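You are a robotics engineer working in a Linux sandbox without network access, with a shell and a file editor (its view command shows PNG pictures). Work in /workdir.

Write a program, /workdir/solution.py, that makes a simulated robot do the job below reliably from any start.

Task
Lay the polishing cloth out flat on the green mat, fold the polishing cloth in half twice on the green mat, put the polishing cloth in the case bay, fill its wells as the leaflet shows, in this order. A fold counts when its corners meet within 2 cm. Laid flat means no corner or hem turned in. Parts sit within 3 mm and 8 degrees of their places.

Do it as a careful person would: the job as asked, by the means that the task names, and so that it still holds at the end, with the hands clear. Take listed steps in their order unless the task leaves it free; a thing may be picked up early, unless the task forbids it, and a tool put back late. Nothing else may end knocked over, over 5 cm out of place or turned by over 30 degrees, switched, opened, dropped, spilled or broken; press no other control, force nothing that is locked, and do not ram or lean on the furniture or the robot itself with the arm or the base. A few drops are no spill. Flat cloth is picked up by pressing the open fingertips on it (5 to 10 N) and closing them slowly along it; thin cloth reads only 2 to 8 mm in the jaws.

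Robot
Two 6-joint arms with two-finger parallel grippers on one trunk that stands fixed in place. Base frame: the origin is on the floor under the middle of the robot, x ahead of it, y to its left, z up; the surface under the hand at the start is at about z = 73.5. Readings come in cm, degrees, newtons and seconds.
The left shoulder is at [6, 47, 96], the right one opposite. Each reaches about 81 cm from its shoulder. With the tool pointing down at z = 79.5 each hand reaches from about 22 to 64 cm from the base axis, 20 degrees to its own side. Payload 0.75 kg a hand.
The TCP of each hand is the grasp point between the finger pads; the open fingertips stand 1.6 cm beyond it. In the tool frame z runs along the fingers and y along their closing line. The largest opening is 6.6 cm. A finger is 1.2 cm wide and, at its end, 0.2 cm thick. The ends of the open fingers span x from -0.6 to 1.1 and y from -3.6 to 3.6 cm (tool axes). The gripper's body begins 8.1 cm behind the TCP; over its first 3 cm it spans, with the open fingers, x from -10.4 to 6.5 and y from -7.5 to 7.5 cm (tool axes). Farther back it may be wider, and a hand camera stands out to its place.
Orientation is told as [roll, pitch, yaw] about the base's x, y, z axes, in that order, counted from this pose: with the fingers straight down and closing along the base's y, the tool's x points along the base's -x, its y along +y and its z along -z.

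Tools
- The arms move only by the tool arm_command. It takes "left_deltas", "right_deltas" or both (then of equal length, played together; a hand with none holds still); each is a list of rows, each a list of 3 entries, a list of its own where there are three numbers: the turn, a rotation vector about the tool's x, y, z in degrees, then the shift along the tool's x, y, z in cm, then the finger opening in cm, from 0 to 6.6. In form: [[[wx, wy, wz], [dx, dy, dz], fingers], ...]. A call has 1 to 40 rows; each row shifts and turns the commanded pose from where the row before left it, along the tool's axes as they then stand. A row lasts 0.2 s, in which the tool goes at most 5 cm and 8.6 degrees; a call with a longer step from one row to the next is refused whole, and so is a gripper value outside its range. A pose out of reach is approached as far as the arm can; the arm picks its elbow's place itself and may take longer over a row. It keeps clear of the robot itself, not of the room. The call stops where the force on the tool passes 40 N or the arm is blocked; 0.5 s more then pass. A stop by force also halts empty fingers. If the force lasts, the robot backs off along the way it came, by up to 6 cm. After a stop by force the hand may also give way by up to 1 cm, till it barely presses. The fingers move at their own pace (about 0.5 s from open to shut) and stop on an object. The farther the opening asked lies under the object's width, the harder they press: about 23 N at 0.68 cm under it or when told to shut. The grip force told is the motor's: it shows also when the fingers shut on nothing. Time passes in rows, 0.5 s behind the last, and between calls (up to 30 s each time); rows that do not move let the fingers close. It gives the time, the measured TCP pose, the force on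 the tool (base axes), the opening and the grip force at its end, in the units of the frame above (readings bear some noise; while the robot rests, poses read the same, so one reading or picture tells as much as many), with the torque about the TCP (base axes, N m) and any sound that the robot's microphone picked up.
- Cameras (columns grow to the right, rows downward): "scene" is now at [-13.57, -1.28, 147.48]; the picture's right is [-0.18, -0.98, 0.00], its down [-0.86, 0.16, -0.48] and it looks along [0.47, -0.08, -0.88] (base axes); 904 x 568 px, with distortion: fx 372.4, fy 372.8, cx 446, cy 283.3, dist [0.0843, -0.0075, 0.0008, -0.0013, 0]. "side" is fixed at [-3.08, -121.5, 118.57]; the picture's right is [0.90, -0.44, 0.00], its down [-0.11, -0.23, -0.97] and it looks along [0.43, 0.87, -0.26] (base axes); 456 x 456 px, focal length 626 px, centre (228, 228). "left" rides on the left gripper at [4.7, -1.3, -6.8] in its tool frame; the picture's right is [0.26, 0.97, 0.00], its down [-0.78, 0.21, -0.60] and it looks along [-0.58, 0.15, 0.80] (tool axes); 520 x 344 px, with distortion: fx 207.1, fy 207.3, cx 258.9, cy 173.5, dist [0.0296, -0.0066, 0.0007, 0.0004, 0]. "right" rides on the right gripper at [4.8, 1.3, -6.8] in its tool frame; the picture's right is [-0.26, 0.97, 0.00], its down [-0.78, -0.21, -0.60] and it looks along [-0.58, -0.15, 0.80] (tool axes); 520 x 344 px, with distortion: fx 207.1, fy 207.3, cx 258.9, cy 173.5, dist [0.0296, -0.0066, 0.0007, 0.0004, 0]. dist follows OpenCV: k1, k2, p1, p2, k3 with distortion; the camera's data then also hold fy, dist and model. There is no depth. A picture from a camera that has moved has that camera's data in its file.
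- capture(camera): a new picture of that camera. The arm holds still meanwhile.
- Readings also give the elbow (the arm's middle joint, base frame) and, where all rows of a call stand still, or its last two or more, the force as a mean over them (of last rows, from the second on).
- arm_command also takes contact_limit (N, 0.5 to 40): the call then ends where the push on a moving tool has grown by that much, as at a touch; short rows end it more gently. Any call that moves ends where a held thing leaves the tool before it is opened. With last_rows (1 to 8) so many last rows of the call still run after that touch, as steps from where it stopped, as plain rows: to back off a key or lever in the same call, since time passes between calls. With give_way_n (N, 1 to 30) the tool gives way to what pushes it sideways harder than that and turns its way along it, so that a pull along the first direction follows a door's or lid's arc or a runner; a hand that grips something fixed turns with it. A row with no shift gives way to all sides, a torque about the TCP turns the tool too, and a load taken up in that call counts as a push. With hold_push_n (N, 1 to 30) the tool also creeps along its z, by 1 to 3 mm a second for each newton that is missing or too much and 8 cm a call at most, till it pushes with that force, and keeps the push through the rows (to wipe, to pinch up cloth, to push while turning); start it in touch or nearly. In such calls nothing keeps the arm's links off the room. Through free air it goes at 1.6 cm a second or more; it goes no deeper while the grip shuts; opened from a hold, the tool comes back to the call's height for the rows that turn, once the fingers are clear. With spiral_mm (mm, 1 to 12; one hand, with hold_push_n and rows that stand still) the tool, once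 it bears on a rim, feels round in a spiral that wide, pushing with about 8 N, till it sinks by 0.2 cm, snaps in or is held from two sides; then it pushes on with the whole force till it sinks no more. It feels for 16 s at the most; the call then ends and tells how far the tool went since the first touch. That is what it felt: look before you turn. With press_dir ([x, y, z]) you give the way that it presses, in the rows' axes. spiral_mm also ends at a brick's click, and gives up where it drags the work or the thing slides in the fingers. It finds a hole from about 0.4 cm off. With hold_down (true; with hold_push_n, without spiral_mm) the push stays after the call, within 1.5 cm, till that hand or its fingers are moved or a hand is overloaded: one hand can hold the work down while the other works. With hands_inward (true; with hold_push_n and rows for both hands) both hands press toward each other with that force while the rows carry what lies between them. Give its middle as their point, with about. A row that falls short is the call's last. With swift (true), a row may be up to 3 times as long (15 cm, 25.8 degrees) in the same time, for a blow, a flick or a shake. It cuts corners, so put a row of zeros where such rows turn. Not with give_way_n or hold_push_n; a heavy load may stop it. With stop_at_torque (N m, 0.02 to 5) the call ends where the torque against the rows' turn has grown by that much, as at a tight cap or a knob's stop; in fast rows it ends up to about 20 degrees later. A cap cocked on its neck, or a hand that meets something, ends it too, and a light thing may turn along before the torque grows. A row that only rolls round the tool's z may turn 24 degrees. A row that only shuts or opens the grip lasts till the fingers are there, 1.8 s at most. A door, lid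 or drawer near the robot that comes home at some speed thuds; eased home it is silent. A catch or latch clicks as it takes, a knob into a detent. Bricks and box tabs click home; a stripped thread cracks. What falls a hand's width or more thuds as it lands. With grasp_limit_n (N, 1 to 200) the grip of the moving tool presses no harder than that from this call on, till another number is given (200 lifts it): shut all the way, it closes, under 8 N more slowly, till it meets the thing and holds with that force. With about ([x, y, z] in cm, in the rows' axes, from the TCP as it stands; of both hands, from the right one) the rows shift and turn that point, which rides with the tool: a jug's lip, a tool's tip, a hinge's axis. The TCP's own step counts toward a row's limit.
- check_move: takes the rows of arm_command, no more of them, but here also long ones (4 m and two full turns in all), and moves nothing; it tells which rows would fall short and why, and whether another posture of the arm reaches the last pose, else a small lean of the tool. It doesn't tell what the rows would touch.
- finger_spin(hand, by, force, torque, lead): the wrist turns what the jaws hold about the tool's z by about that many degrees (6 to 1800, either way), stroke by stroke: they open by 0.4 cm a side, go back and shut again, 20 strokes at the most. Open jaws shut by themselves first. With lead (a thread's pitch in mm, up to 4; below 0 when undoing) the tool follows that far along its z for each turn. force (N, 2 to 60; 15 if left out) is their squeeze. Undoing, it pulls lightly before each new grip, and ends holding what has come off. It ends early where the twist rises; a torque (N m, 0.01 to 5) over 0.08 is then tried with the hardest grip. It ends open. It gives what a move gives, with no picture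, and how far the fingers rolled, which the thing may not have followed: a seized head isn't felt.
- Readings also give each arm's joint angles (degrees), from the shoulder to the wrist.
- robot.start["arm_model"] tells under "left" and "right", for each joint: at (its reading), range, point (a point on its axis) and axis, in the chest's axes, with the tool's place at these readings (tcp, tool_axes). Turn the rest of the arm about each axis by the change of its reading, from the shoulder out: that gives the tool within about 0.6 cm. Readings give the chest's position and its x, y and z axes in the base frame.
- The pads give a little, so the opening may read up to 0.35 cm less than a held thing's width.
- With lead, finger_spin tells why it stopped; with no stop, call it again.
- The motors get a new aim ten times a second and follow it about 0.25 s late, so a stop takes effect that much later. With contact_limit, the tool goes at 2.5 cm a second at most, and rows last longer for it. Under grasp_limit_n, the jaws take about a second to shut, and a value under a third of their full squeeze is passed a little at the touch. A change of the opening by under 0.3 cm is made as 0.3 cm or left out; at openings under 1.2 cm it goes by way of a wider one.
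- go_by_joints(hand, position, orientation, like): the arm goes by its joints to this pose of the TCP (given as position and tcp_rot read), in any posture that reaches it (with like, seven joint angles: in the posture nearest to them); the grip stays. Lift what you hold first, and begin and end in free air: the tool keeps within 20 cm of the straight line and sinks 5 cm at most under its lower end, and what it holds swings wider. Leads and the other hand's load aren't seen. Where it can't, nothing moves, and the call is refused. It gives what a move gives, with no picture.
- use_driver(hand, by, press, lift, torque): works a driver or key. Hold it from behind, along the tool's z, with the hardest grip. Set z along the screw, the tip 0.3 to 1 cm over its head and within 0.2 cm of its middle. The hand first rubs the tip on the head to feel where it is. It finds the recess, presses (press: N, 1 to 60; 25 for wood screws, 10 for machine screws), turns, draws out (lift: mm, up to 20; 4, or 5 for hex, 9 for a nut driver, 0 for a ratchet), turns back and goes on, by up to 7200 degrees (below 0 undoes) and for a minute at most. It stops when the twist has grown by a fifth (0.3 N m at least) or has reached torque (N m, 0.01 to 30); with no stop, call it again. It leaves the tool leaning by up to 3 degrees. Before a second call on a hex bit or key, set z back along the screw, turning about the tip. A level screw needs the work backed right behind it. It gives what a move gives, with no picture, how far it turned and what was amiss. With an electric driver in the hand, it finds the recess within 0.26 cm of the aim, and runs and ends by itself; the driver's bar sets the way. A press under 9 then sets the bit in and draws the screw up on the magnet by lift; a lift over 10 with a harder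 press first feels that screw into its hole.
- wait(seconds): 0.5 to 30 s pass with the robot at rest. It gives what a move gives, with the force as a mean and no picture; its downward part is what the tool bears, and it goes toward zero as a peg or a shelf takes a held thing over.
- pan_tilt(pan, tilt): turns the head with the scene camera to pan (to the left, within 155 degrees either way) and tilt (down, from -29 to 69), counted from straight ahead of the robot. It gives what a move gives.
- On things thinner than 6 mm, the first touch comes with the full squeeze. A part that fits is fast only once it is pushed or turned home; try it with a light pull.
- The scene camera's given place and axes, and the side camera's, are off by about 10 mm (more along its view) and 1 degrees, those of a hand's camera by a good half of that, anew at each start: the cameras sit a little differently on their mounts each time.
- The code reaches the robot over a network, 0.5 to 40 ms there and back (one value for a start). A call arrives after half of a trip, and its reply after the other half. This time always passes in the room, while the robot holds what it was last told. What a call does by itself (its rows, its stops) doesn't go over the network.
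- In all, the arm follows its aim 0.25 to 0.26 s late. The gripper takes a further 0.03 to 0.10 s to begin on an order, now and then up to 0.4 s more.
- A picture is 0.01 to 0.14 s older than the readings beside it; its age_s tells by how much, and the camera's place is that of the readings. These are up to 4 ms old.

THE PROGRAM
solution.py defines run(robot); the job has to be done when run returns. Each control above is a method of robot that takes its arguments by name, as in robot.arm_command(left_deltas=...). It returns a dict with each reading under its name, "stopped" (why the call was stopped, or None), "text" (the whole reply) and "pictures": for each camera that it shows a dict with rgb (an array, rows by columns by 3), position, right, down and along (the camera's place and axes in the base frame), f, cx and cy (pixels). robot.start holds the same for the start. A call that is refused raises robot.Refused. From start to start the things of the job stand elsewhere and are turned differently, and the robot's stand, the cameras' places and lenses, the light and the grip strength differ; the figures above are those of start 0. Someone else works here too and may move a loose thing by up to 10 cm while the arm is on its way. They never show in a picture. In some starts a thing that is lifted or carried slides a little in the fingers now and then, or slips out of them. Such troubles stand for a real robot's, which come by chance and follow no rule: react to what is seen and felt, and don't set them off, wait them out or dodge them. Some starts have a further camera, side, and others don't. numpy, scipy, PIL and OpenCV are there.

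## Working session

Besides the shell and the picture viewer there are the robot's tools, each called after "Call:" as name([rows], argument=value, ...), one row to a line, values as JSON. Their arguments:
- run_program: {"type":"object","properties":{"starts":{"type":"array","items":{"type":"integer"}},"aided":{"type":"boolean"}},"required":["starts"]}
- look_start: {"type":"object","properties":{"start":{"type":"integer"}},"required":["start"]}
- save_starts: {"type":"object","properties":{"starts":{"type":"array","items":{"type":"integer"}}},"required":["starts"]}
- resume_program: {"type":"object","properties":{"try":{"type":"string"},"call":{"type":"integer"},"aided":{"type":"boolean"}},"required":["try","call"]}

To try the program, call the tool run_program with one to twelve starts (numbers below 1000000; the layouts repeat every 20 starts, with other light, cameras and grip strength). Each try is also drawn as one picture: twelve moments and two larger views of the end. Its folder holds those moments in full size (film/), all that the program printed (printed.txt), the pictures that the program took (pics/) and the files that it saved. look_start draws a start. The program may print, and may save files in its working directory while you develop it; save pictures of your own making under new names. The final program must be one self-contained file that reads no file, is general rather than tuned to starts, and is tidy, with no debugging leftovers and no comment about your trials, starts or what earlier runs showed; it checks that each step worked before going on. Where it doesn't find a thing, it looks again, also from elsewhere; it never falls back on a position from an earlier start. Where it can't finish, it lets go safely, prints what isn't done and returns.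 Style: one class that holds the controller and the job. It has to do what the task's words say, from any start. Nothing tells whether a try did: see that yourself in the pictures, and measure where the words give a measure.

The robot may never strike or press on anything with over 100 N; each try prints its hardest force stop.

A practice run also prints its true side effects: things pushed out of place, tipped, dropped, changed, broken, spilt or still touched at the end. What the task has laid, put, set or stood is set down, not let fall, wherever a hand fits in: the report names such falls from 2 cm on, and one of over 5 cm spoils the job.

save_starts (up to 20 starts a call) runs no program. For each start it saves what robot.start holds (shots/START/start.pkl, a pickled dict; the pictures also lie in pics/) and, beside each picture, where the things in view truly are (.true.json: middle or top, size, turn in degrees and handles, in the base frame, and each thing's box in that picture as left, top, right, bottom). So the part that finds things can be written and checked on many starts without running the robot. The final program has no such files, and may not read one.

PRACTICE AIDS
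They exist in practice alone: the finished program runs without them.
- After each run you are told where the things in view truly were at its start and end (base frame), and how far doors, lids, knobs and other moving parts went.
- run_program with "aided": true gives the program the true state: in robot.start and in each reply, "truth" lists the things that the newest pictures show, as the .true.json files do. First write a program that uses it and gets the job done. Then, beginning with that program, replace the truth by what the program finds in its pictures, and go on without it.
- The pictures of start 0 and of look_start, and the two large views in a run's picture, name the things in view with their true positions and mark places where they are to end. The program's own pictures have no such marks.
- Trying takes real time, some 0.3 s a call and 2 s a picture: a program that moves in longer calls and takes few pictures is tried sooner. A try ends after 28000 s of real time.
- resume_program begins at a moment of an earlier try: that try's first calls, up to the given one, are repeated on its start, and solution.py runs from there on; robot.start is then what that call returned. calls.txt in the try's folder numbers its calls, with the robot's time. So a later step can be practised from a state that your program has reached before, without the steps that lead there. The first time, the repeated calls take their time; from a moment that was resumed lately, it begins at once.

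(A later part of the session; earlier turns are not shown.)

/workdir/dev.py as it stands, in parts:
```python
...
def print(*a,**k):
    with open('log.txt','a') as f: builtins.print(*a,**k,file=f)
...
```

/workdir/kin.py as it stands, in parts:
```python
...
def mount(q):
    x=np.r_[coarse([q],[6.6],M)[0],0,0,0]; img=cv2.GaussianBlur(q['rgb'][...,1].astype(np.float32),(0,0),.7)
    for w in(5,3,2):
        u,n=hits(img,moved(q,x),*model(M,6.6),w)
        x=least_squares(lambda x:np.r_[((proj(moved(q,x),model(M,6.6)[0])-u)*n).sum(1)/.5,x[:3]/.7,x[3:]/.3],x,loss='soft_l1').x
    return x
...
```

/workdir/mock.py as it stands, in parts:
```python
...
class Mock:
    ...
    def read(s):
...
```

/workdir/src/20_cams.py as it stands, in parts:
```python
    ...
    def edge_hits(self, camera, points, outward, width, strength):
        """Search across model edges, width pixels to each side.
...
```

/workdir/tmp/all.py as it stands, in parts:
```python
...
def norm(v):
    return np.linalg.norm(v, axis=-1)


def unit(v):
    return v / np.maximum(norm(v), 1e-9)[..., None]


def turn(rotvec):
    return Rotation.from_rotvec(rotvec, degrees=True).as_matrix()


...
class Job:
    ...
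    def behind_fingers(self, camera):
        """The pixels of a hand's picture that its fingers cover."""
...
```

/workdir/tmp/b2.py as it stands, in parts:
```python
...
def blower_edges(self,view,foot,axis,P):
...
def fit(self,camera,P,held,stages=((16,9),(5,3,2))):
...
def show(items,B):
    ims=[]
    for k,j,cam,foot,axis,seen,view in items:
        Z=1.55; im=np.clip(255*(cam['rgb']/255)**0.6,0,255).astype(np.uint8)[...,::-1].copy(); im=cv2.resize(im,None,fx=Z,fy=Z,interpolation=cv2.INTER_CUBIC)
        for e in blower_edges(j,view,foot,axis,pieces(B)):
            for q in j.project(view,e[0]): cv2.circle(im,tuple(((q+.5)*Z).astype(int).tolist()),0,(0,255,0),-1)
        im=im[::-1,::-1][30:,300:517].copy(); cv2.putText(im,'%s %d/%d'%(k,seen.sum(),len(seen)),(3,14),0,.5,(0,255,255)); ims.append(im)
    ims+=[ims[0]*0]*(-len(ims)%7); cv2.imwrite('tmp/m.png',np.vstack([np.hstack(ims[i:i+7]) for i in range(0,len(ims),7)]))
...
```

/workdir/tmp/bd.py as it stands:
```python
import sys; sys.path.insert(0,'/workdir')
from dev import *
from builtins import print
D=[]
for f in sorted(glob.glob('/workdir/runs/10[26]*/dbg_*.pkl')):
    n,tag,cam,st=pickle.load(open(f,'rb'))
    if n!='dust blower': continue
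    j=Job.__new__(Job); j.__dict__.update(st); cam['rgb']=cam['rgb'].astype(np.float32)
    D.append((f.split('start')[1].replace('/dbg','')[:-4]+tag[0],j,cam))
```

View /workdir/tmp/m.png

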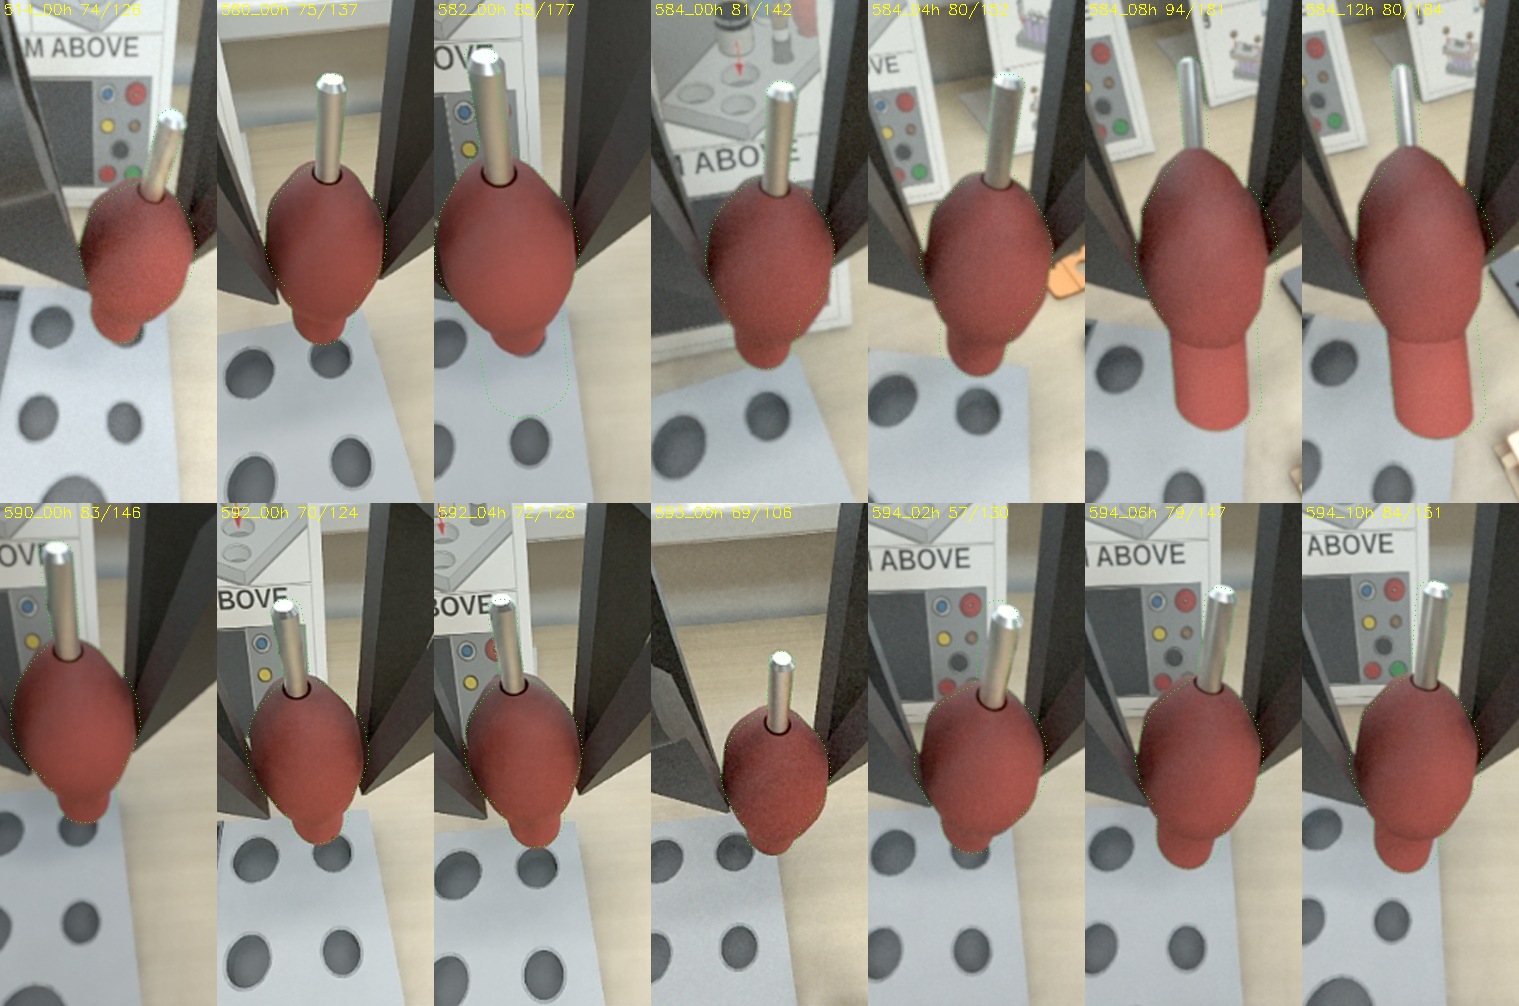

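```bash
cd /workdir && cat > tmp/b3.py <<'E'
__name__='x'; exec(open('tmp/b2.py').read())
from scipy.sparse import lil_matrix
sel=[d for d in D if d[0].endswith('h')]
sel=[d for d in sel if d[0][:3] not in('584','594','592') or d[0] in('584_00h','584_08h','584_12h','594_02h','594_06h','592_00h')]
ZS=np.array([3.2,3.7,4.2,4.7,5.2,5.7,6.2])
def pieces(b): return {"stem":((0,1.2-b[12]),(0.1,1.2),(b[0],1.2)),"bulb":((b[0],b[11]),*zip(ZS,b[1:8]),(b[8],b[9])),"nozzle":((b[8],b[10]),(8.68,b[10]),(8.8,b[10]*0.65))}
B=np.array([2.7,1.52,1.72,1.8,1.75,1.58,1.3,0.93,6.75,0.42,0.3,1.22,0.07]); B0=B.copy()
def pose(x): a=turn(vec(x[3],x[4],0))@vec(0,0,-1); return x[:3]-a*4.4,a
X=[]
for k,j,cam in sel:
    p=40 if k in('584_08h','584_12h') else 0; f,a,_,v=fit(j,cam,pieces(B),pose(vec(0,0,-.9,0,p)))
    X.append(np.r_[f+a*4.4,np.degrees(a[1]),np.degrees(np.arctan2(-a[0],-a[2]))])
X=np.array(X)
for it,width in enumerate((6,4,3,2)):
    rays=[]
    for (k,j,cam),x in zip(sel,X):
        v=dict(cam,at=j.mount['right'][0],axes=j.mount['right'][1]); R=[]; fing=cv2.dilate(j.behind_fingers(cam),np.ones((5,5),np.uint8))
        for p,al,out,st in blower_edges(j,v,*pose(x),pieces(B)):
            h,_,r=j.edge_hits(v,p,out,width,st); h=h[r>0]; hi=np.clip(h.astype(int),0,[519,343]); h=h[fing[hi[:,1],hi[:,0]]==0]
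            fl=cv2.undistortPoints(h.reshape(-1,1,2),v['lens'],v['dist'])[:,0]; R.append(unit(np.c_[fl,np.ones(len(fl))]@v['axes'].T))
        rays.append((v['at'],R))
    def res1(o,R,x,b):
        f,a=pose(x); out=[]
        for d,prof in zip(R,pieces(b).values()):
            zs,rs=np.array(prof).T; z=np.concatenate([np.linspace(zs[i],zs[i+1],6) for i in range(len(zs)-1)]); r=np.interp(z,zs,rs)
            t=(z[None]-(o-f)@a)/(d@a)[:,None]; P=o+d[:,None]*t[...,None]-f-a*z[:,None]; g=norm(P)-r; i=g.argmin(1); n=np.arange(len(d))
            rad=unit(P[n,i]); tang=np.cross(a,rad); nn=unit(np.cross(tang,d)); out.append(g[n,i]*np.abs((nn*rad).sum(1))/t[n,i]*207)
        return np.r_[np.concatenate(out),x[1]/0.15]
    def res(y): b=y[:len(B)]; return np.concatenate([res1(o,R,x,b) for (o,R),x in zip(rays,y[len(B):].reshape(-1,5))]+[(b-B0)/0.3])
    y=np.r_[B,X.ravel()]; n=[len(res1(o,R,x,B)) for (o,R),x in zip(rays,X)]; S=lil_matrix((sum(n)+len(B),len(y))); S[:,:len(B)]=1
    for i in range(len(n)): S[sum(n[:i]):sum(n[:i+1]),len(B)+5*i:len(B)+5*i+5]=1
    r=least_squares(res,y,loss='cauchy',f_scale=0.6,jac_sparsity=S,x_scale=np.r_[np.ones(len(B))*.1,np.tile([.1,.1,.1,2,2],len(X))],max_nfev=40)
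    B,X=r.x[:len(B)],r.x[len(B):].reshape(-1,5); print(width,B,np.median(abs(r.fun)))
for (k,j,cam),x in zip(sel,X): print(k,x,'old foot',j.held[0],'new',pose(x)[0])
show([(k,j,cam,*pose(x),np.ones(1),dict(cam,at=j.mount['right'][0],axes=j.mount['right'][1])) for (k,j,cam),x in list(zip(sel,X))[:14]],B)
E
time python3 tmp/b3.py
```

```text
6 [2.63 1.52 1.84 1.8  1.75 1.62 1.42 1.03 6.77 0.47 0.31 1.23 0.06] 0.8120890403877634
4 [2.62 1.52 1.85 1.8  1.75 1.63 1.43 1.04 6.81 0.49 0.31 1.24 0.05] 0.7658911893305004
3 [2.61 1.51 1.84 1.79 1.75 1.64 1.45 1.07 6.87 0.5  0.31 1.26 0.04] 0.6592319191014417
2 [2.6  1.51 1.84 1.79 1.75 1.65 1.45 1.08 6.87 0.51 0.31 1.26 0.02] 0.5954699017220768
514_00h [-0.36 -0.24 -0.48 -5.55  4.2 ] old foot [0.42 0.12 2.88] new [-0.04  0.19  3.89]
580_00h [-0.65 -0.17 -1.03 -2.31  5.67] old foot [-0.09 -0.05  2.92] new [-0.21  0.01  3.35]
581_00h [-0.04 -0.19 -0.59 -2.44  9.93] old foot [0.83 0.   3.04] new [ 0.72 -0.01  3.74]
582_00h [-0.13 -0.03 -0.95  1.44  2.7 ] old foot [0.12 0.   3.16] new [ 0.08 -0.14  3.44]
583_00h [-0.43 -0.19 -0.84  3.29  2.25] old foot [-0.43 -0.12  3.83] new [-0.25 -0.44  3.55]
584_00h [-0.06 -0.2  -0.78 -2.96 10.02] old foot [ 0.73 -0.05  3.1 ] new [0.7  0.02 3.55]
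584_08h [ 0.12 -0.09 -1.31 -4.47 39.49] old foot [2.67 0.2  2.38] new [2.91 0.23 2.08]
584_12h [ 0.   -0.09 -1.29 -4.77 47.56] old foot [2.93 0.16 2.41] new [3.24 0.23 1.66]
588_00h [-0.68 -0.22 -0.94 -3.69  5.36] old foot [-0.09 -0.12  2.95] new [-0.27  0.06  3.43]
590_00h [-0.4  -0.04 -0.87  0.2   1.66] old foot [-0.15  0.    3.24] new [-0.27 -0.05  3.53]
591_00h [-0.36 -0.12 -0.91 -0.41  5.7 ] old foot [0.13 0.   3.04] new [ 0.08 -0.09  3.47]
592_00h [-0.69 -0.02 -1.31  2.76  2.18] old foot [-0.68 -0.05  3.54] new [-0.53 -0.23  3.08]
593_00h [-0.39 -0.2  -0.41 -0.19  3.57] old foot [-0.02 -0.02  3.56] new [-0.11 -0.18  3.98]
594_02h [-0.12 -0.11 -0.98 -4.53  0.23] old foot [0.12 0.28 2.64] new [-0.11  0.24  3.4 ]
594_06h [-0.04 -0.08 -1.05 -5.86  7.15] old foot [0.55 0.45 3.49] new [0.51 0.37 3.29]
599_00h [-0.72 -0.19 -0.97 -1.15  3.21] old foot [-0.39 -0.08  2.98] new [-0.47 -0.1   3.42]
real	0m17.783s
user	0m17.426s
sys	0m0.208s
```

View /workdir/tmp/m.png

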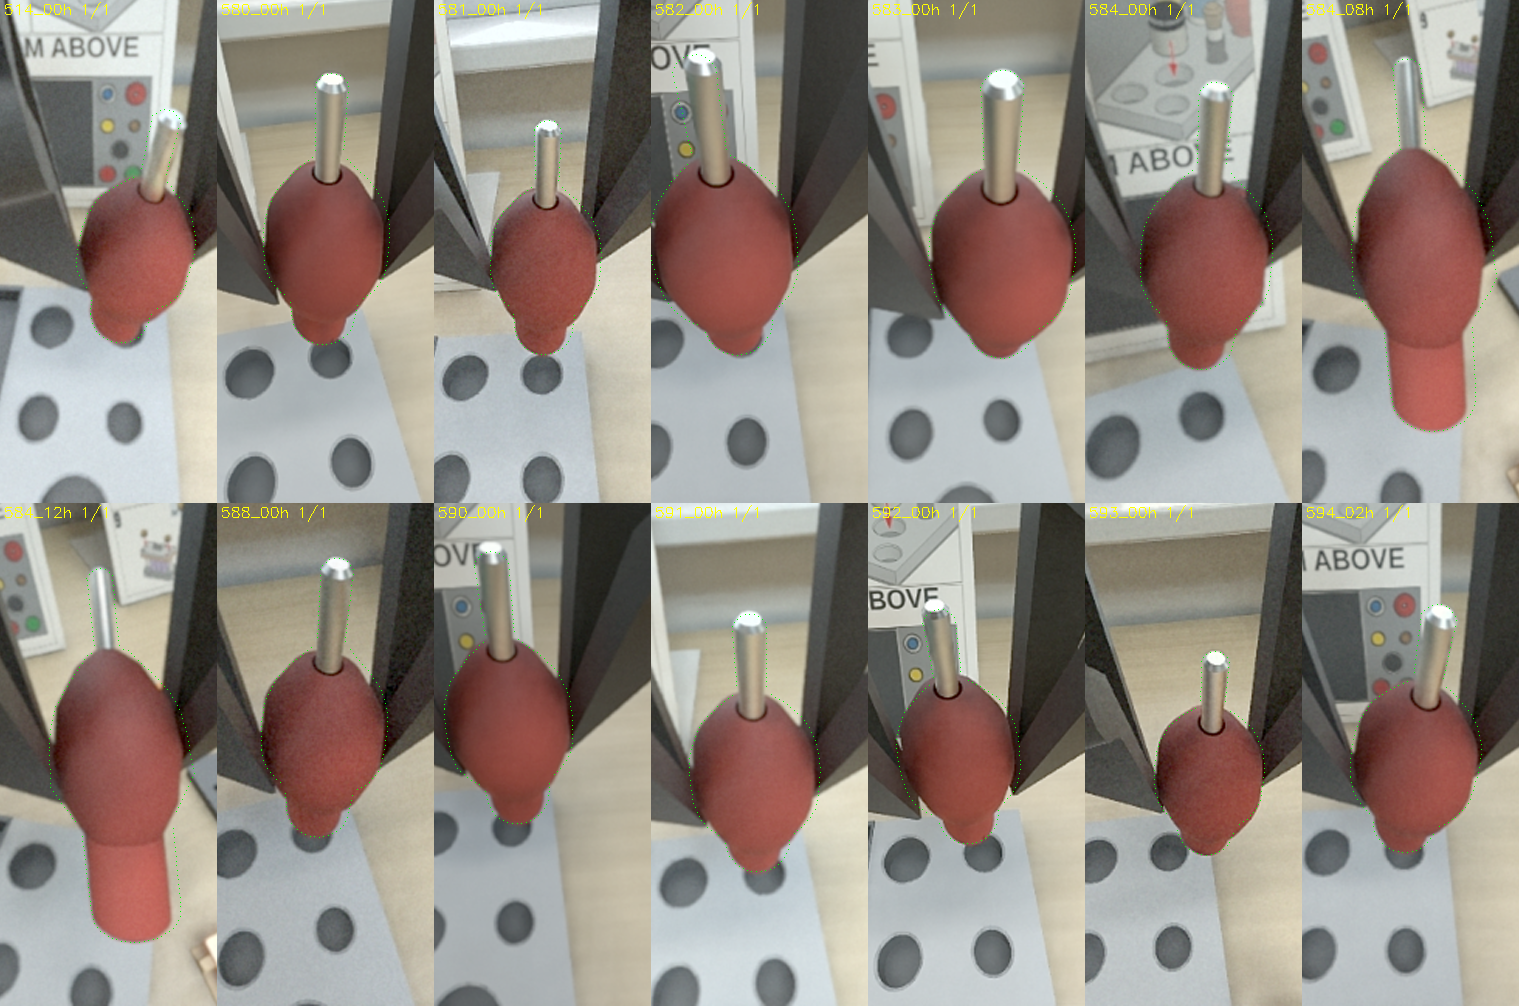

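```bash
cd /workdir; wc -l src/*.py; cat src/00_head.py src/10_arms.py
```

```text
   168 src/00_head.py
   277 src/10_arms.py
   235 src/20_cams.py
   127 src/30_cloth_sight.py
   195 src/40_cloth_hand.py
   292 src/45_flat.py
   293 src/50_fold.py
   241 src/60_parts_sight.py
   165 src/70_parts.py
    71 src/90_job.py
  2064 total
"""Lay out and fold a polishing cloth, put it in its case and fill the case's wells.

Lengths are in cm and angles in degrees, in the robot's base frame. A pose is
(point, axes) of the middle between the fingertips, where it truly is.
"""
import re
from itertools import permutations

import cv2
import numpy as np
from scipy.optimize import least_squares
from scipy.spatial.transform import Rotation

HANDS = ("left", "right")
SIDE = {"left": 1, "right": -1}
OTHER = {"left": "right", "right": "left"}
UP = np.array([0.0, 0.0, 1.0])
TOOL_DOWN = np.diag([-1.0, 1.0, -1.0])
TIP = np.array([0.4, 0.0, 1.6])     # the fingertips, from the TCP in tool axes
UPPER_ARM, FOREARM, HAND = 30.6, 30.0, 20.0
TRUNK_X = 23.5                      # near the table the hands keep this far ahead of the robot's middle
OPEN = 6.6
BODY = np.array([                   # boxes round the gripper, in tool axes from the fingertips
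    [[-3.4, -7.5, -10.1], [2.6, 7.5, -6.6]],
    [[-10.8, -2.5, -14.6], [2.6, 2.5, -9.7]],
    [[2.6, -3.5, -11.0], [6.3, 3.5, -7.9]],
    [[-4.5, -4.5, -23.0], [4.5, 4.5, -10.0]]])
BODY_CORNERS = np.array([[box[i, 0], box[j, 1], box[k, 2]] for box in BODY for i, j, k in np.ndindex(2, 2, 2)])

TABLE_Z = 73.5
MAT_Z = 73.7
TRAVEL_Z = 88.0                     # fingertips at this height clear all that stands on the table
TABLE_EDGE, TABLE_END = 24.0, 38.0  # from the mat's middle toward the robot, and to the left
MAT = 37.0                          # side of the green mat
CLOTH = 30.0                        # side of the cloth
INSET, TIP_INSET = 1.1, 0.65        # how far from its tip a corner is pinched: to drag, and to hang a hem flat
ROLL = 33                           # how far the hands tip over as they lay the second fold down
CASE_Z = 75.7                       # top of the case's block of wells
FLOOR_Z = 73.9                      # floor of the wells and the bay
WELL_DEPTH = 1.68                   # below the chamfer
BAY = np.array([0.0, 5.0, 0.0])     # the bay's middle, in the case's axes

# The parts in the leaflet's order. well: x, y and radius in the case's axes; grip: the fingertips' height
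# over the foot; bands: (bottom, top, radius, colour) from the foot up; rings: (height, radius, half the arc)
# of the edges that the camera of the holding hand sees.
PARTS = {
    "dust blower": {
        "well": (7.2, -12.1, 1.27), "grip": 3.5,
        "bands": ((0, 3.4, 1.2, "red"), (3.4, 5.7, 1.8, "red"), (5.7, 8.8, 0.3, None)),
        "rings": ((0, 1.18, 40), (6.8, 0.33, 110), (8.8, 0.17, 180))},
    "lens spray": {
        "well": (7.2, -7.1, 1.47), "grip": 3.6,
        "bands": ((0, 2.8, 1.4, None), (2.8, 6.4, 1.4, "cool"), (6.4, 8.8, 0.9, "blue")),
        "rings": ((0, 1.4, 70), (2.37, 1.41, 70), (5.0, 1.41, 60), (6.26, 0.94, 80), (8.8, 0.8, 180))},
    "dusting brush": {
        "well": (1.82, -12.1, 1.02), "grip": 2.8,
        "bands": ((0, 4.0, 0.95, "dark"), (4.0, 5.3, 0.8, None), (5.3, 7.2, 0.95, "brown")),
        "rings": ((0, 0.95, 70), (4.1, 0.8, 70), (5.3, 0.74, 70), (7.2, 0.68, 180))},
    "swab tube": {
        "well": (1.82, -7.1, 1.17), "grip": 4.2,
        "bands": ((0, 2.2, 1.1, None), (2.2, 4.9, 1.1, "dark"), (4.9, 6.5, 1.1, None), (6.5, 7.6, 1.15, "yellow")),
        "rings": ((0, 1.1, 70), (2.53, 1.11, 70), (5.1, 1.11, 60), (6.35, 1.16, 60), (7.55, 1.17, 180))},
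    "grease pot": {
        "well": (-2.58, -9.6, 1.88), "grip": 2.1,
        "bands": ((0, 2.6, 1.78, None), (2.6, 3.6, 1.85, "slate")),
        "rings": ((0, 1.8, 60), (2.6, 1.86, 60), (3.6, 1.85, 180))},
    "green filter": {
        "well": (-7.2, -12.1, 1.69), "grip": 1.9,
        "bands": ((0, 3.2, 1.6, "green"),), "rings": ((0, 1.6, 60), (3.2, 1.6, 180))},
    "red filter": {
        "well": (-7.2, -7.1, 1.69), "grip": 1.9,
        "bands": ((0, 3.2, 1.6, "red"),), "rings": ((0, 1.6, 60), (3.2, 1.6, 180))}}

STEPS = ["lay the cloth flat", "fold it twice", "put it in the bay"] + ["seat the " + name for name in PARTS]


def vec(*values):
    return np.array(values, float)


def norm(v):
    return np.linalg.norm(v, axis=-1)


def unit(v):
    return v / np.maximum(norm(v), 1e-9)[..., None]


def turn(rotvec):
    return Rotation.from_rotvec(rotvec, degrees=True).as_matrix()


def rotvec(matrix):
    return Rotation.from_matrix(matrix).as_rotvec(degrees=True)


def heading(v):
    return np.degrees(np.arctan2(v[1], v[0]))


def toward(angle):
    return vec(np.cos(np.radians(angle)), np.sin(np.radians(angle)), 0)


def wrap(angle, period=360.0):
    return (angle + period / 2) % period - period / 2


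def above(value, limit, width):
    """A soft test: 0 well under the limit, 1 well over it."""
    return np.clip((value - limit) / width + 0.5, 0, 1)


def at_height(point, z):
    return vec(point[0], point[1], z)


def grid(half_x, half_y, step):
    """Level offsets round the origin."""
    x, y = np.meshgrid(*(np.arange(-half, half + step / 2, step) for half in (half_x, half_y)))
    return np.stack([x.ravel(), y.ravel(), np.zeros(x.size)], -1)


def yaw_of(axes):
    """The yaw of a tool once it is stood upright the shortest way."""
    upright = turn(unit(np.cross(axes[:, 2], -UP)) * lean_of(axes)) @ axes
    return heading(-upright[:, 0])


def lean_of(axes):
    return np.degrees(np.arccos(np.clip(-axes[2, 2], -1, 1)))


def tool_axes(yaw, lean=0.0):
    """Fingers down, leaning forward along yaw, closing level and across it."""
    return turn(UP * yaw) @ turn(vec(0, -lean, 0)) @ TOOL_DOWN


class Job:
    """The controller and the job."""

    def __init__(self, robot):
        self.robot = robot
        self.reading = robot.start
        self.shoulder = {h: np.add(robot.start["arm_model"][h]["point"][1], robot.start["chest position"])
                         for h in HANDS}
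        self.command = {h: self.read_tcp(h) for h in HANDS}
        self.opening = {h: OPEN for h in HANDS}
        self.arm_errors = {h: [] for h in HANDS}
        self.told_mount, self.mount = {}, {}
        for h in HANDS:
            camera = self.camera_of(robot.start["pictures"][h])
            point, axes = self.command[h]
            self.told_mount[h] = (axes.T @ (camera["at"] - point) - TIP, axes.T @ camera["axes"])
            self.mount[h] = self.told_mount[h]
        self.gains = {name: np.ones(3) for name in HANDS + ("scene",)}
        self.head_error = np.zeros(6)
        self.mat, self.mat_axes = None, np.eye(3)
        self.grip_turn = {h: 0 for h in HANDS}
        self.grip_doubt = {h: np.inf for h in HANDS}
        self.let_go_at, self.tried = [], []
        self.line, self.fold_heading = None, 0
        self.held, self.lean = None, 0
        self.case, self.case_axes = None, np.eye(3)
        self.places = {}
        self.seated = []
        self.done = []

    # ------------------------------------------------------------------ arms

    def read_tcp(self, hand):
        angles = self.reading[hand + "_tcp_rot"]
        axes = Rotation.from_euler("xyz", angles, degrees=True).as_matrix() @ TOOL_DOWN
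        return np.array(self.reading[hand + "_position"], float), axes

    def arm_plane(self, hand, point, axes):
        """The turn into the arm's upright plane, and a key for how near two postures are."""
        wrist = point - HAND * axes[:, 2]
        return turn(UP * heading(wrist - self.shoulder[hand])), np.r_[point, wrist]

    def arm_error(self, hand, point, axes):
        """Shift and turn from a read pose to the true one, smoothed over all sightings but the last."""
        if not self.arm_errors[hand]:
            return np.zeros(3), np.eye(3)
        plane, key = self.arm_plane(hand, point, axes)
        keys, errors = (np.array(column) for column in zip(*self.arm_errors[hand][-40:]))

        def likeness(a):
            return 4 + np.exp(-(norm(a - keys) / 45) ** 2) + 0.05 * np.exp(-(norm(a - keys) / 20) ** 2)

        noise = np.diag([0.1] * (len(keys) - 1) + [0.001])
        error = likeness(key) @ np.linalg.solve(likeness(keys[:, None]) + noise, errors)
        return plane @ error[:3], turn(plane @ error[3:])

    def note_arm_error(self, hand, read, true):
        plane, key = self.arm_plane(hand, *read)
        error = np.r_[plane.T @ (true[0] - read[0]), plane.T @ rotvec(true[1] @ read[1].T)]
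        self.arm_errors[hand].append((key, error))

    def true_pose(self, hand, point, axes):
        shift, rotation = self.arm_error(hand, point, axes)
        return point + shift, rotation @ axes

    def tcp_for(self, hand, point, axes):
        read = point, axes
        for _ in range(3):
            shift, rotation = self.arm_error(hand, *read)
            read = point - shift, rotation.T @ axes
        return read[0] - read[1] @ TIP, read[1]

    def pose(self, hand):
        """Where the fingertips are."""
        point, axes = self.read_tcp(hand)
        return self.true_pose(hand, point + axes @ TIP, axes)

    def aim(self, hand):
        """Where the fingertips are told to be."""
        point, axes = self.command[hand]
        return self.true_pose(hand, point + axes @ TIP, axes)

    def reaches(self, hand, point, axes, margin=2.4):
        """Whether the arm gets there, margin within its limits and with the gripper's body over the table."""
        if max(point[2], MAT_Z) + (BODY_CORNERS @ axes[2]).min() < MAT_Z + 0.3:
            return False
        shift, rotation = self.arm_error(hand, point, axes)
        point, axes = point - shift, rotation.T @ axes
        wrist = point - axes @ TIP - HAND * axes[:, 2] - self.shoulder[hand]
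        span, out = norm(wrist), norm(wrist[:2])
        if not 16 < span < UPPER_ARM + FOREARM - margin or (point[0] < TRUNK_X and point[2] < TABLE_Z + 9):
            return False
        rise = np.arctan2(out, wrist[2]) - np.arccos((UPPER_ARM ** 2 + span ** 2 - FOREARM ** 2)
                                                     / (2 * UPPER_ARM * span))
        elbow = UPPER_ARM * (toward(heading(wrist)) * np.sin(rise) + UP * np.cos(rise))
        forearm = unit(wrist - elbow)
        bent_down = np.cross(forearm, axes[:, 2]) @ toward(heading(wrist) + 90)
        return np.degrees(rise) < 81.3 - margin and bent_down > 0.3 and forearm @ axes[:, 2] > -0.5

    @staticmethod
    def gripper_boxes(opening):
        fingers = np.array([[[-half, opening / 2, top], [half, opening / 2 + thick, top + 1.65]]
                            for half, thick, top in ((1.1, 0.9, -1.65), (1.6, 1.6, -3.3), (2.1, 2.3, -4.95), (2.6, 3, -6.6))])
        return np.concatenate([BODY, fingers])

    def off_gripper(self, points, pose, opening):
        """How far each of the points is from a gripper in this pose."""
        boxes, local = self.gripper_boxes(opening), (points - pose[0]) @ pose[1]
        local[:, 1] = np.abs(local[:, 1])
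        return norm(np.maximum(np.maximum(boxes[:, :1] - local, local - boxes[:, 1:]), 0)).min(0)

    def clearance(self, point, axes, opening=OPEN, ignore=()):
        """How far the gripper stays from the parts and, unless it works on one of them (ignore), the case."""
        balls = [np.r_[foot + axis * z, radius] for name, (foot, axis) in self.places.items() if name not in ignore
                 for low, high, radius, _ in PARTS[name]["bands"] for z in np.linspace(low + radius / 3, high - radius / 3, 3)]
        if self.case is not None and not ignore:
            balls += [np.r_[self.in_case(x, 14, CASE_Z - 0.8), 1] for x in np.arange(-9, 9.1, 1.2)]
        if not balls:
            return np.inf
        balls = np.array(balls)
        return (self.off_gripper(balls[:, :3], (point, axes), opening) - balls[:, 3]).min()

    def hands_apart(self, left, right):
        """How far the two grippers stay from each other in these poses."""
        shares = np.stack(np.meshgrid(*[np.linspace(0, 1, 5)] * 3), -1).reshape(-1, 1, 3)
        points = (BODY[:, 0] + shares * (BODY[:, 1] - BODY[:, 0])).reshape(-1, 3)
        return min(self.off_gripper(a[0] + points @ a[1].T, b, 4).min() for a, b in ((left, right), (right, left)))

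    def bearing(self, hand, point):
        return heading(point - self.shoulder[hand])

    def leaning(self, hand, point, yaw=None, wish=0):
        """Tool axes with this yaw that lean away from the shoulder as near to the wish as the reach allows; or None.

        High over the table they lean a little more, since a stretched arm reads its friction as a great force.
        """
        out = self.bearing(hand, point)

        def axes(lean):
            return turn(toward(out - 90) * lean) @ tool_axes(out if yaw is None else yaw)

        for lean in np.r_[np.arange(wish, 85, 2), np.arange(wish - 2, -1, -2)]:
            if self.reaches(hand, point, axes(lean)):
                for _ in range(int(np.clip(point[2] - MAT_Z - 4, 0, 5))):
                    lean += 2 * (not self.reaches(hand, point, axes(lean), 5) and self.reaches(hand, point, axes(lean + 2)))
                return axes(lean)
        return None

    @staticmethod
    def rows_between(start, end, step):
        """Rows that lead the hands together from start to end; each is {hand: (TCP point, axes, opening)}."""
        turns = {h: rotvec(start[h][1].T @ end[h][1]) for h in end}
        count = max(max(norm(end[h][0] - start[h][0]) / step, norm(turns[h]) / 8.3) for h in end)
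        count = max(1, int(np.ceil(count)))
        return [{h: (start[h][0] + (end[h][0] - start[h][0]) * f, start[h][1] @ turn(turns[h] * f), end[h][2]) for h in end}
                for f in np.arange(1, count + 1) / count]

    def present_row(self, hands):
        return {h: self.command[h] + (self.opening[h],) for h in hands}

    def route(self, ways, step=4.0):
        """Rows through the waypoints; each is {hand: (point, axes, opening)}, with None for no change."""
        rows = [self.present_row([h for way in ways for h in way])]
        for way in ways:
            goal = dict(rows[-1])
            for h, (point, axes, opening) in way.items():
                pose = goal[h][:2] if point is None else self.tcp_for(h, point, axes)
                goal[h] = pose + (goal[h][2] if opening is None else opening,)
            rows += self.rows_between(rows[-1], goal, step)
        return rows[1:]

    def holds(self, hand):
        return self.opening[hand] == 0 and self.reading[hand + "_opening"] > 0.015

    def play(self, rows, **options):
        """Send the rows; False if the robot stopped on the way.

        It also stops for its own friction, and where fingertips leave cloth that they only pressed on;
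        then the rows are taken up again.
        """
        holding, false_stops = list(filter(self.holds, HANDS)), 0
        while rows:
            passed = [self.present_row(rows[0])] + rows[:40]
            deltas = {h + "_deltas": [[rotvec(a[h][1].T @ b[h][1]).tolist(), (a[h][1].T @ (b[h][0] - a[h][0])).tolist(),
                                       float(b[h][2])] for a, b in zip(passed, passed[1:])] for h in rows[0]}
            lags = {h: self.command[h][0] - self.read_tcp(h)[0] for h in rows[0]}
            self.reading = self.robot.arm_command(**deltas, **options)
            stop = self.reading["stopped"] or "".join(line for line in self.reading["text"].splitlines() if "short by" in line)
            found = re.search(r"row (\d+)", stop)
            last = min(int(found.group(1)) if found else 40, len(passed) - 1)
            for h, (point, axes, self.opening[h]) in passed[last].items():
                self.command[h] = (point, axes)
            if "now the measured one" in stop:
                self.command = {h: self.read_tcp(h) for h in HANDS}
            elif stop:
                for h in lags:
                    self.place_command(h, [row[h] for row in passed[:last + 1]], h + " hand out of reach" in stop, lags[h])
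            rows = rows[last:]
            if stop:
                false_stops += 1
                harmless = "left the tool" in stop or ("passed its limit" in stop and self.way_is_free(passed[last]))
                if not harmless or false_stops > 6 or not all(map(self.holds, holding)):
                    return False
                rows = self.rows_between(self.present_row(lags), passed[last], 1.2) + rows
        return True

    def way_is_free(self, row):
        """Whether the hands touch nothing, with this row leading through the air or up from the table."""
        poses = {h: self.pose(h) for h in HANDS}
        rises = {h: row[h][0][2] - self.read_tcp(h)[0][2] for h in row}
        return (not self.held and self.hands_apart(*poses.values()) > 1
                and all((rise > 0.5 or poses[h][0][2] + min(rise, 0) > MAT_Z + 4)
                        and self.clearance(*poses[h], self.opening[h]) > 0.5 for h, rise in rises.items()))

    def place_command(self, hand, passed, short, lag):
        """After a stop the command lies on the rows' line, as far as the tool got, unless the arm fell short."""
        point, axes = self.read_tcp(hand)
        best = np.inf
        for a, b in zip(passed, passed[1:]):
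            for f in np.linspace(0, 1, 11):
                pose = (a[0] + (b[0] - a[0]) * f, a[1] @ turn(rotvec(a[1].T @ b[1]) * f))
                miss = norm(pose[0] - point) + 0.05 * norm(rotvec(pose[1].T @ axes))
                if miss < best:
                    best, self.command[hand] = miss, pose
        if best > 2.5 or short:
            self.command[hand] = (point + lag, axes)

    def move(self, hand, point, axes=None, opening=None, step=4.0, rest=0, **options):
        axes = self.aim(hand)[1] if axes is None else axes
        ways = [{hand: (point, axes, opening)}] + [{hand: (None, None, None)}] * rest
        return self.play(self.route(ways, step), **options)

    def steer(self, goals, **options):
        """One step to {hand: (point, axes)} that also makes up for how far the hand trails."""
        way = {}
        for h, (point, axes) in goals.items():
            (at, turned), (aim, aimed) = self.pose(h), self.aim(h)
            lag, twist = aim - at, rotvec(aimed @ turned.T)
            way[h] = (point + lag / max(1, norm(lag) / 2.5), turn(twist / max(1, norm(twist) / 7)) @ axes, None)
        return self.play(self.route([way], 1.5), **options)

    def station(self, hand, point=None, axes=None):
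        """A pose, by default the present aim, as (point, yaw, least lean) with the yaw as the wrist counts it."""
        if point is None:
            point, axes = self.aim(hand)
        out = self.bearing(hand, point)
        return point, out + wrap(yaw_of(axes) - out), lean_of(axes)

    def ways_along(self, stations, step=4.6):
        """Waypoints through a list of {hand: station} that lean as the reach needs; None if out of reach."""
        ways = []
        for start, end in zip(stations, stations[1:]):
            count = int(max(max(norm(end[h][0] - start[h][0]) / step, abs(end[h][1] - start[h][1]) / 24) for h in end)) + 1
            for f in np.arange(1, count + 1) / count:
                ways.append({})
                for h in end:
                    point, yaw, least = (u + (v - u) * f for u, v in zip(start[h], end[h]))
                    ways[-1][h] = (point, self.leaning(h, point, yaw, least), None)
                    if ways[-1][h][1] is None:
                        return None
        return ways

    def room_along(self, stations):
        """The least clearance on the way through these stations; far below zero if they are out of reach."""
        ways = self.ways_along(stations[:1] + stations)
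        return -99 if ways is None else min(self.clearance(*way[h][:2], 3) for way in ways for h in way)

    def carry(self, stations, step=2.5, **options):
        """Take the hands together from where they are through a list of {hand: station}."""
        ways = self.ways_along([{h: self.station(h) for h in stations[0]}] + stations, step)
        return ways is not None and self.play(self.route(ways, 4.95), **options)

    def approach(self, poses, opening):
        """Go over everything on the table to {hand: (point, axes)}."""
        start = {h: self.station(h) for h in poses}
        end = {h: self.station(h, *poses[h]) for h in poses}
        stations = [start]
        if any(norm((end[h][0] - start[h][0])[:2]) > 6 or abs(end[h][1] - start[h][1]) > 30 for h in poses):
            stations += [{h: (at_height(p, max(p[2], TRAVEL_Z)), yaw, lean) for h, (p, yaw, lean) in place.items()}
                         for place in (start, end)]
        ways = (self.ways_along(stations) or []) + [{h: poses[h] + (None,) for h in poses}]
        ways = [{h: way[h][:2] + (opening,) for h in way} for way in ways]
        return self.play(self.route(ways + [{h: (None, None, None) for h in poses}], 4.8))

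    def grip(self, openings, **options):
        """Work the fingers through {hand: openings} with the arms still."""
        count = max(len(o) for o in openings.values())
        return self.play([{h: self.command[h] + (o[min(i, len(o) - 1)],) for h, o in openings.items()}
                          for i in range(count)], **options)

    def parking(self, hand):
        return self.shoulder[hand] + vec(18, 0, 8), tool_axes(-10 * SIDE[hand])

    def park(self, *hands):
        """Raise the hands, then draw them back beside the shoulders."""
        hands, opening = hands or HANDS, None if self.held else OPEN
        if "left" in hands and self.hands_apart(*map(self.pose, HANDS)) < 5:
            self.move("left", self.aim("left")[0] + vec(0, 12, 3))
        if not self.approach({h: self.parking(h) for h in hands}, opening):
            for h in 2 * hands:
                point = self.pose(h)[0]
                self.move(h, point + UP * 2 - toward(self.bearing(h, point)) * 6 * (point[2] > TABLE_Z + 1.5))
                self.approach({h: self.parking(h)}, opening)
        for h in hands:
            if norm(self.pose(h)[0] - self.aim(h)[0]) > 2:
                self.command[h] = self.read_tcp(h)
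                self.approach({h: self.parking(h)}, opening)
```

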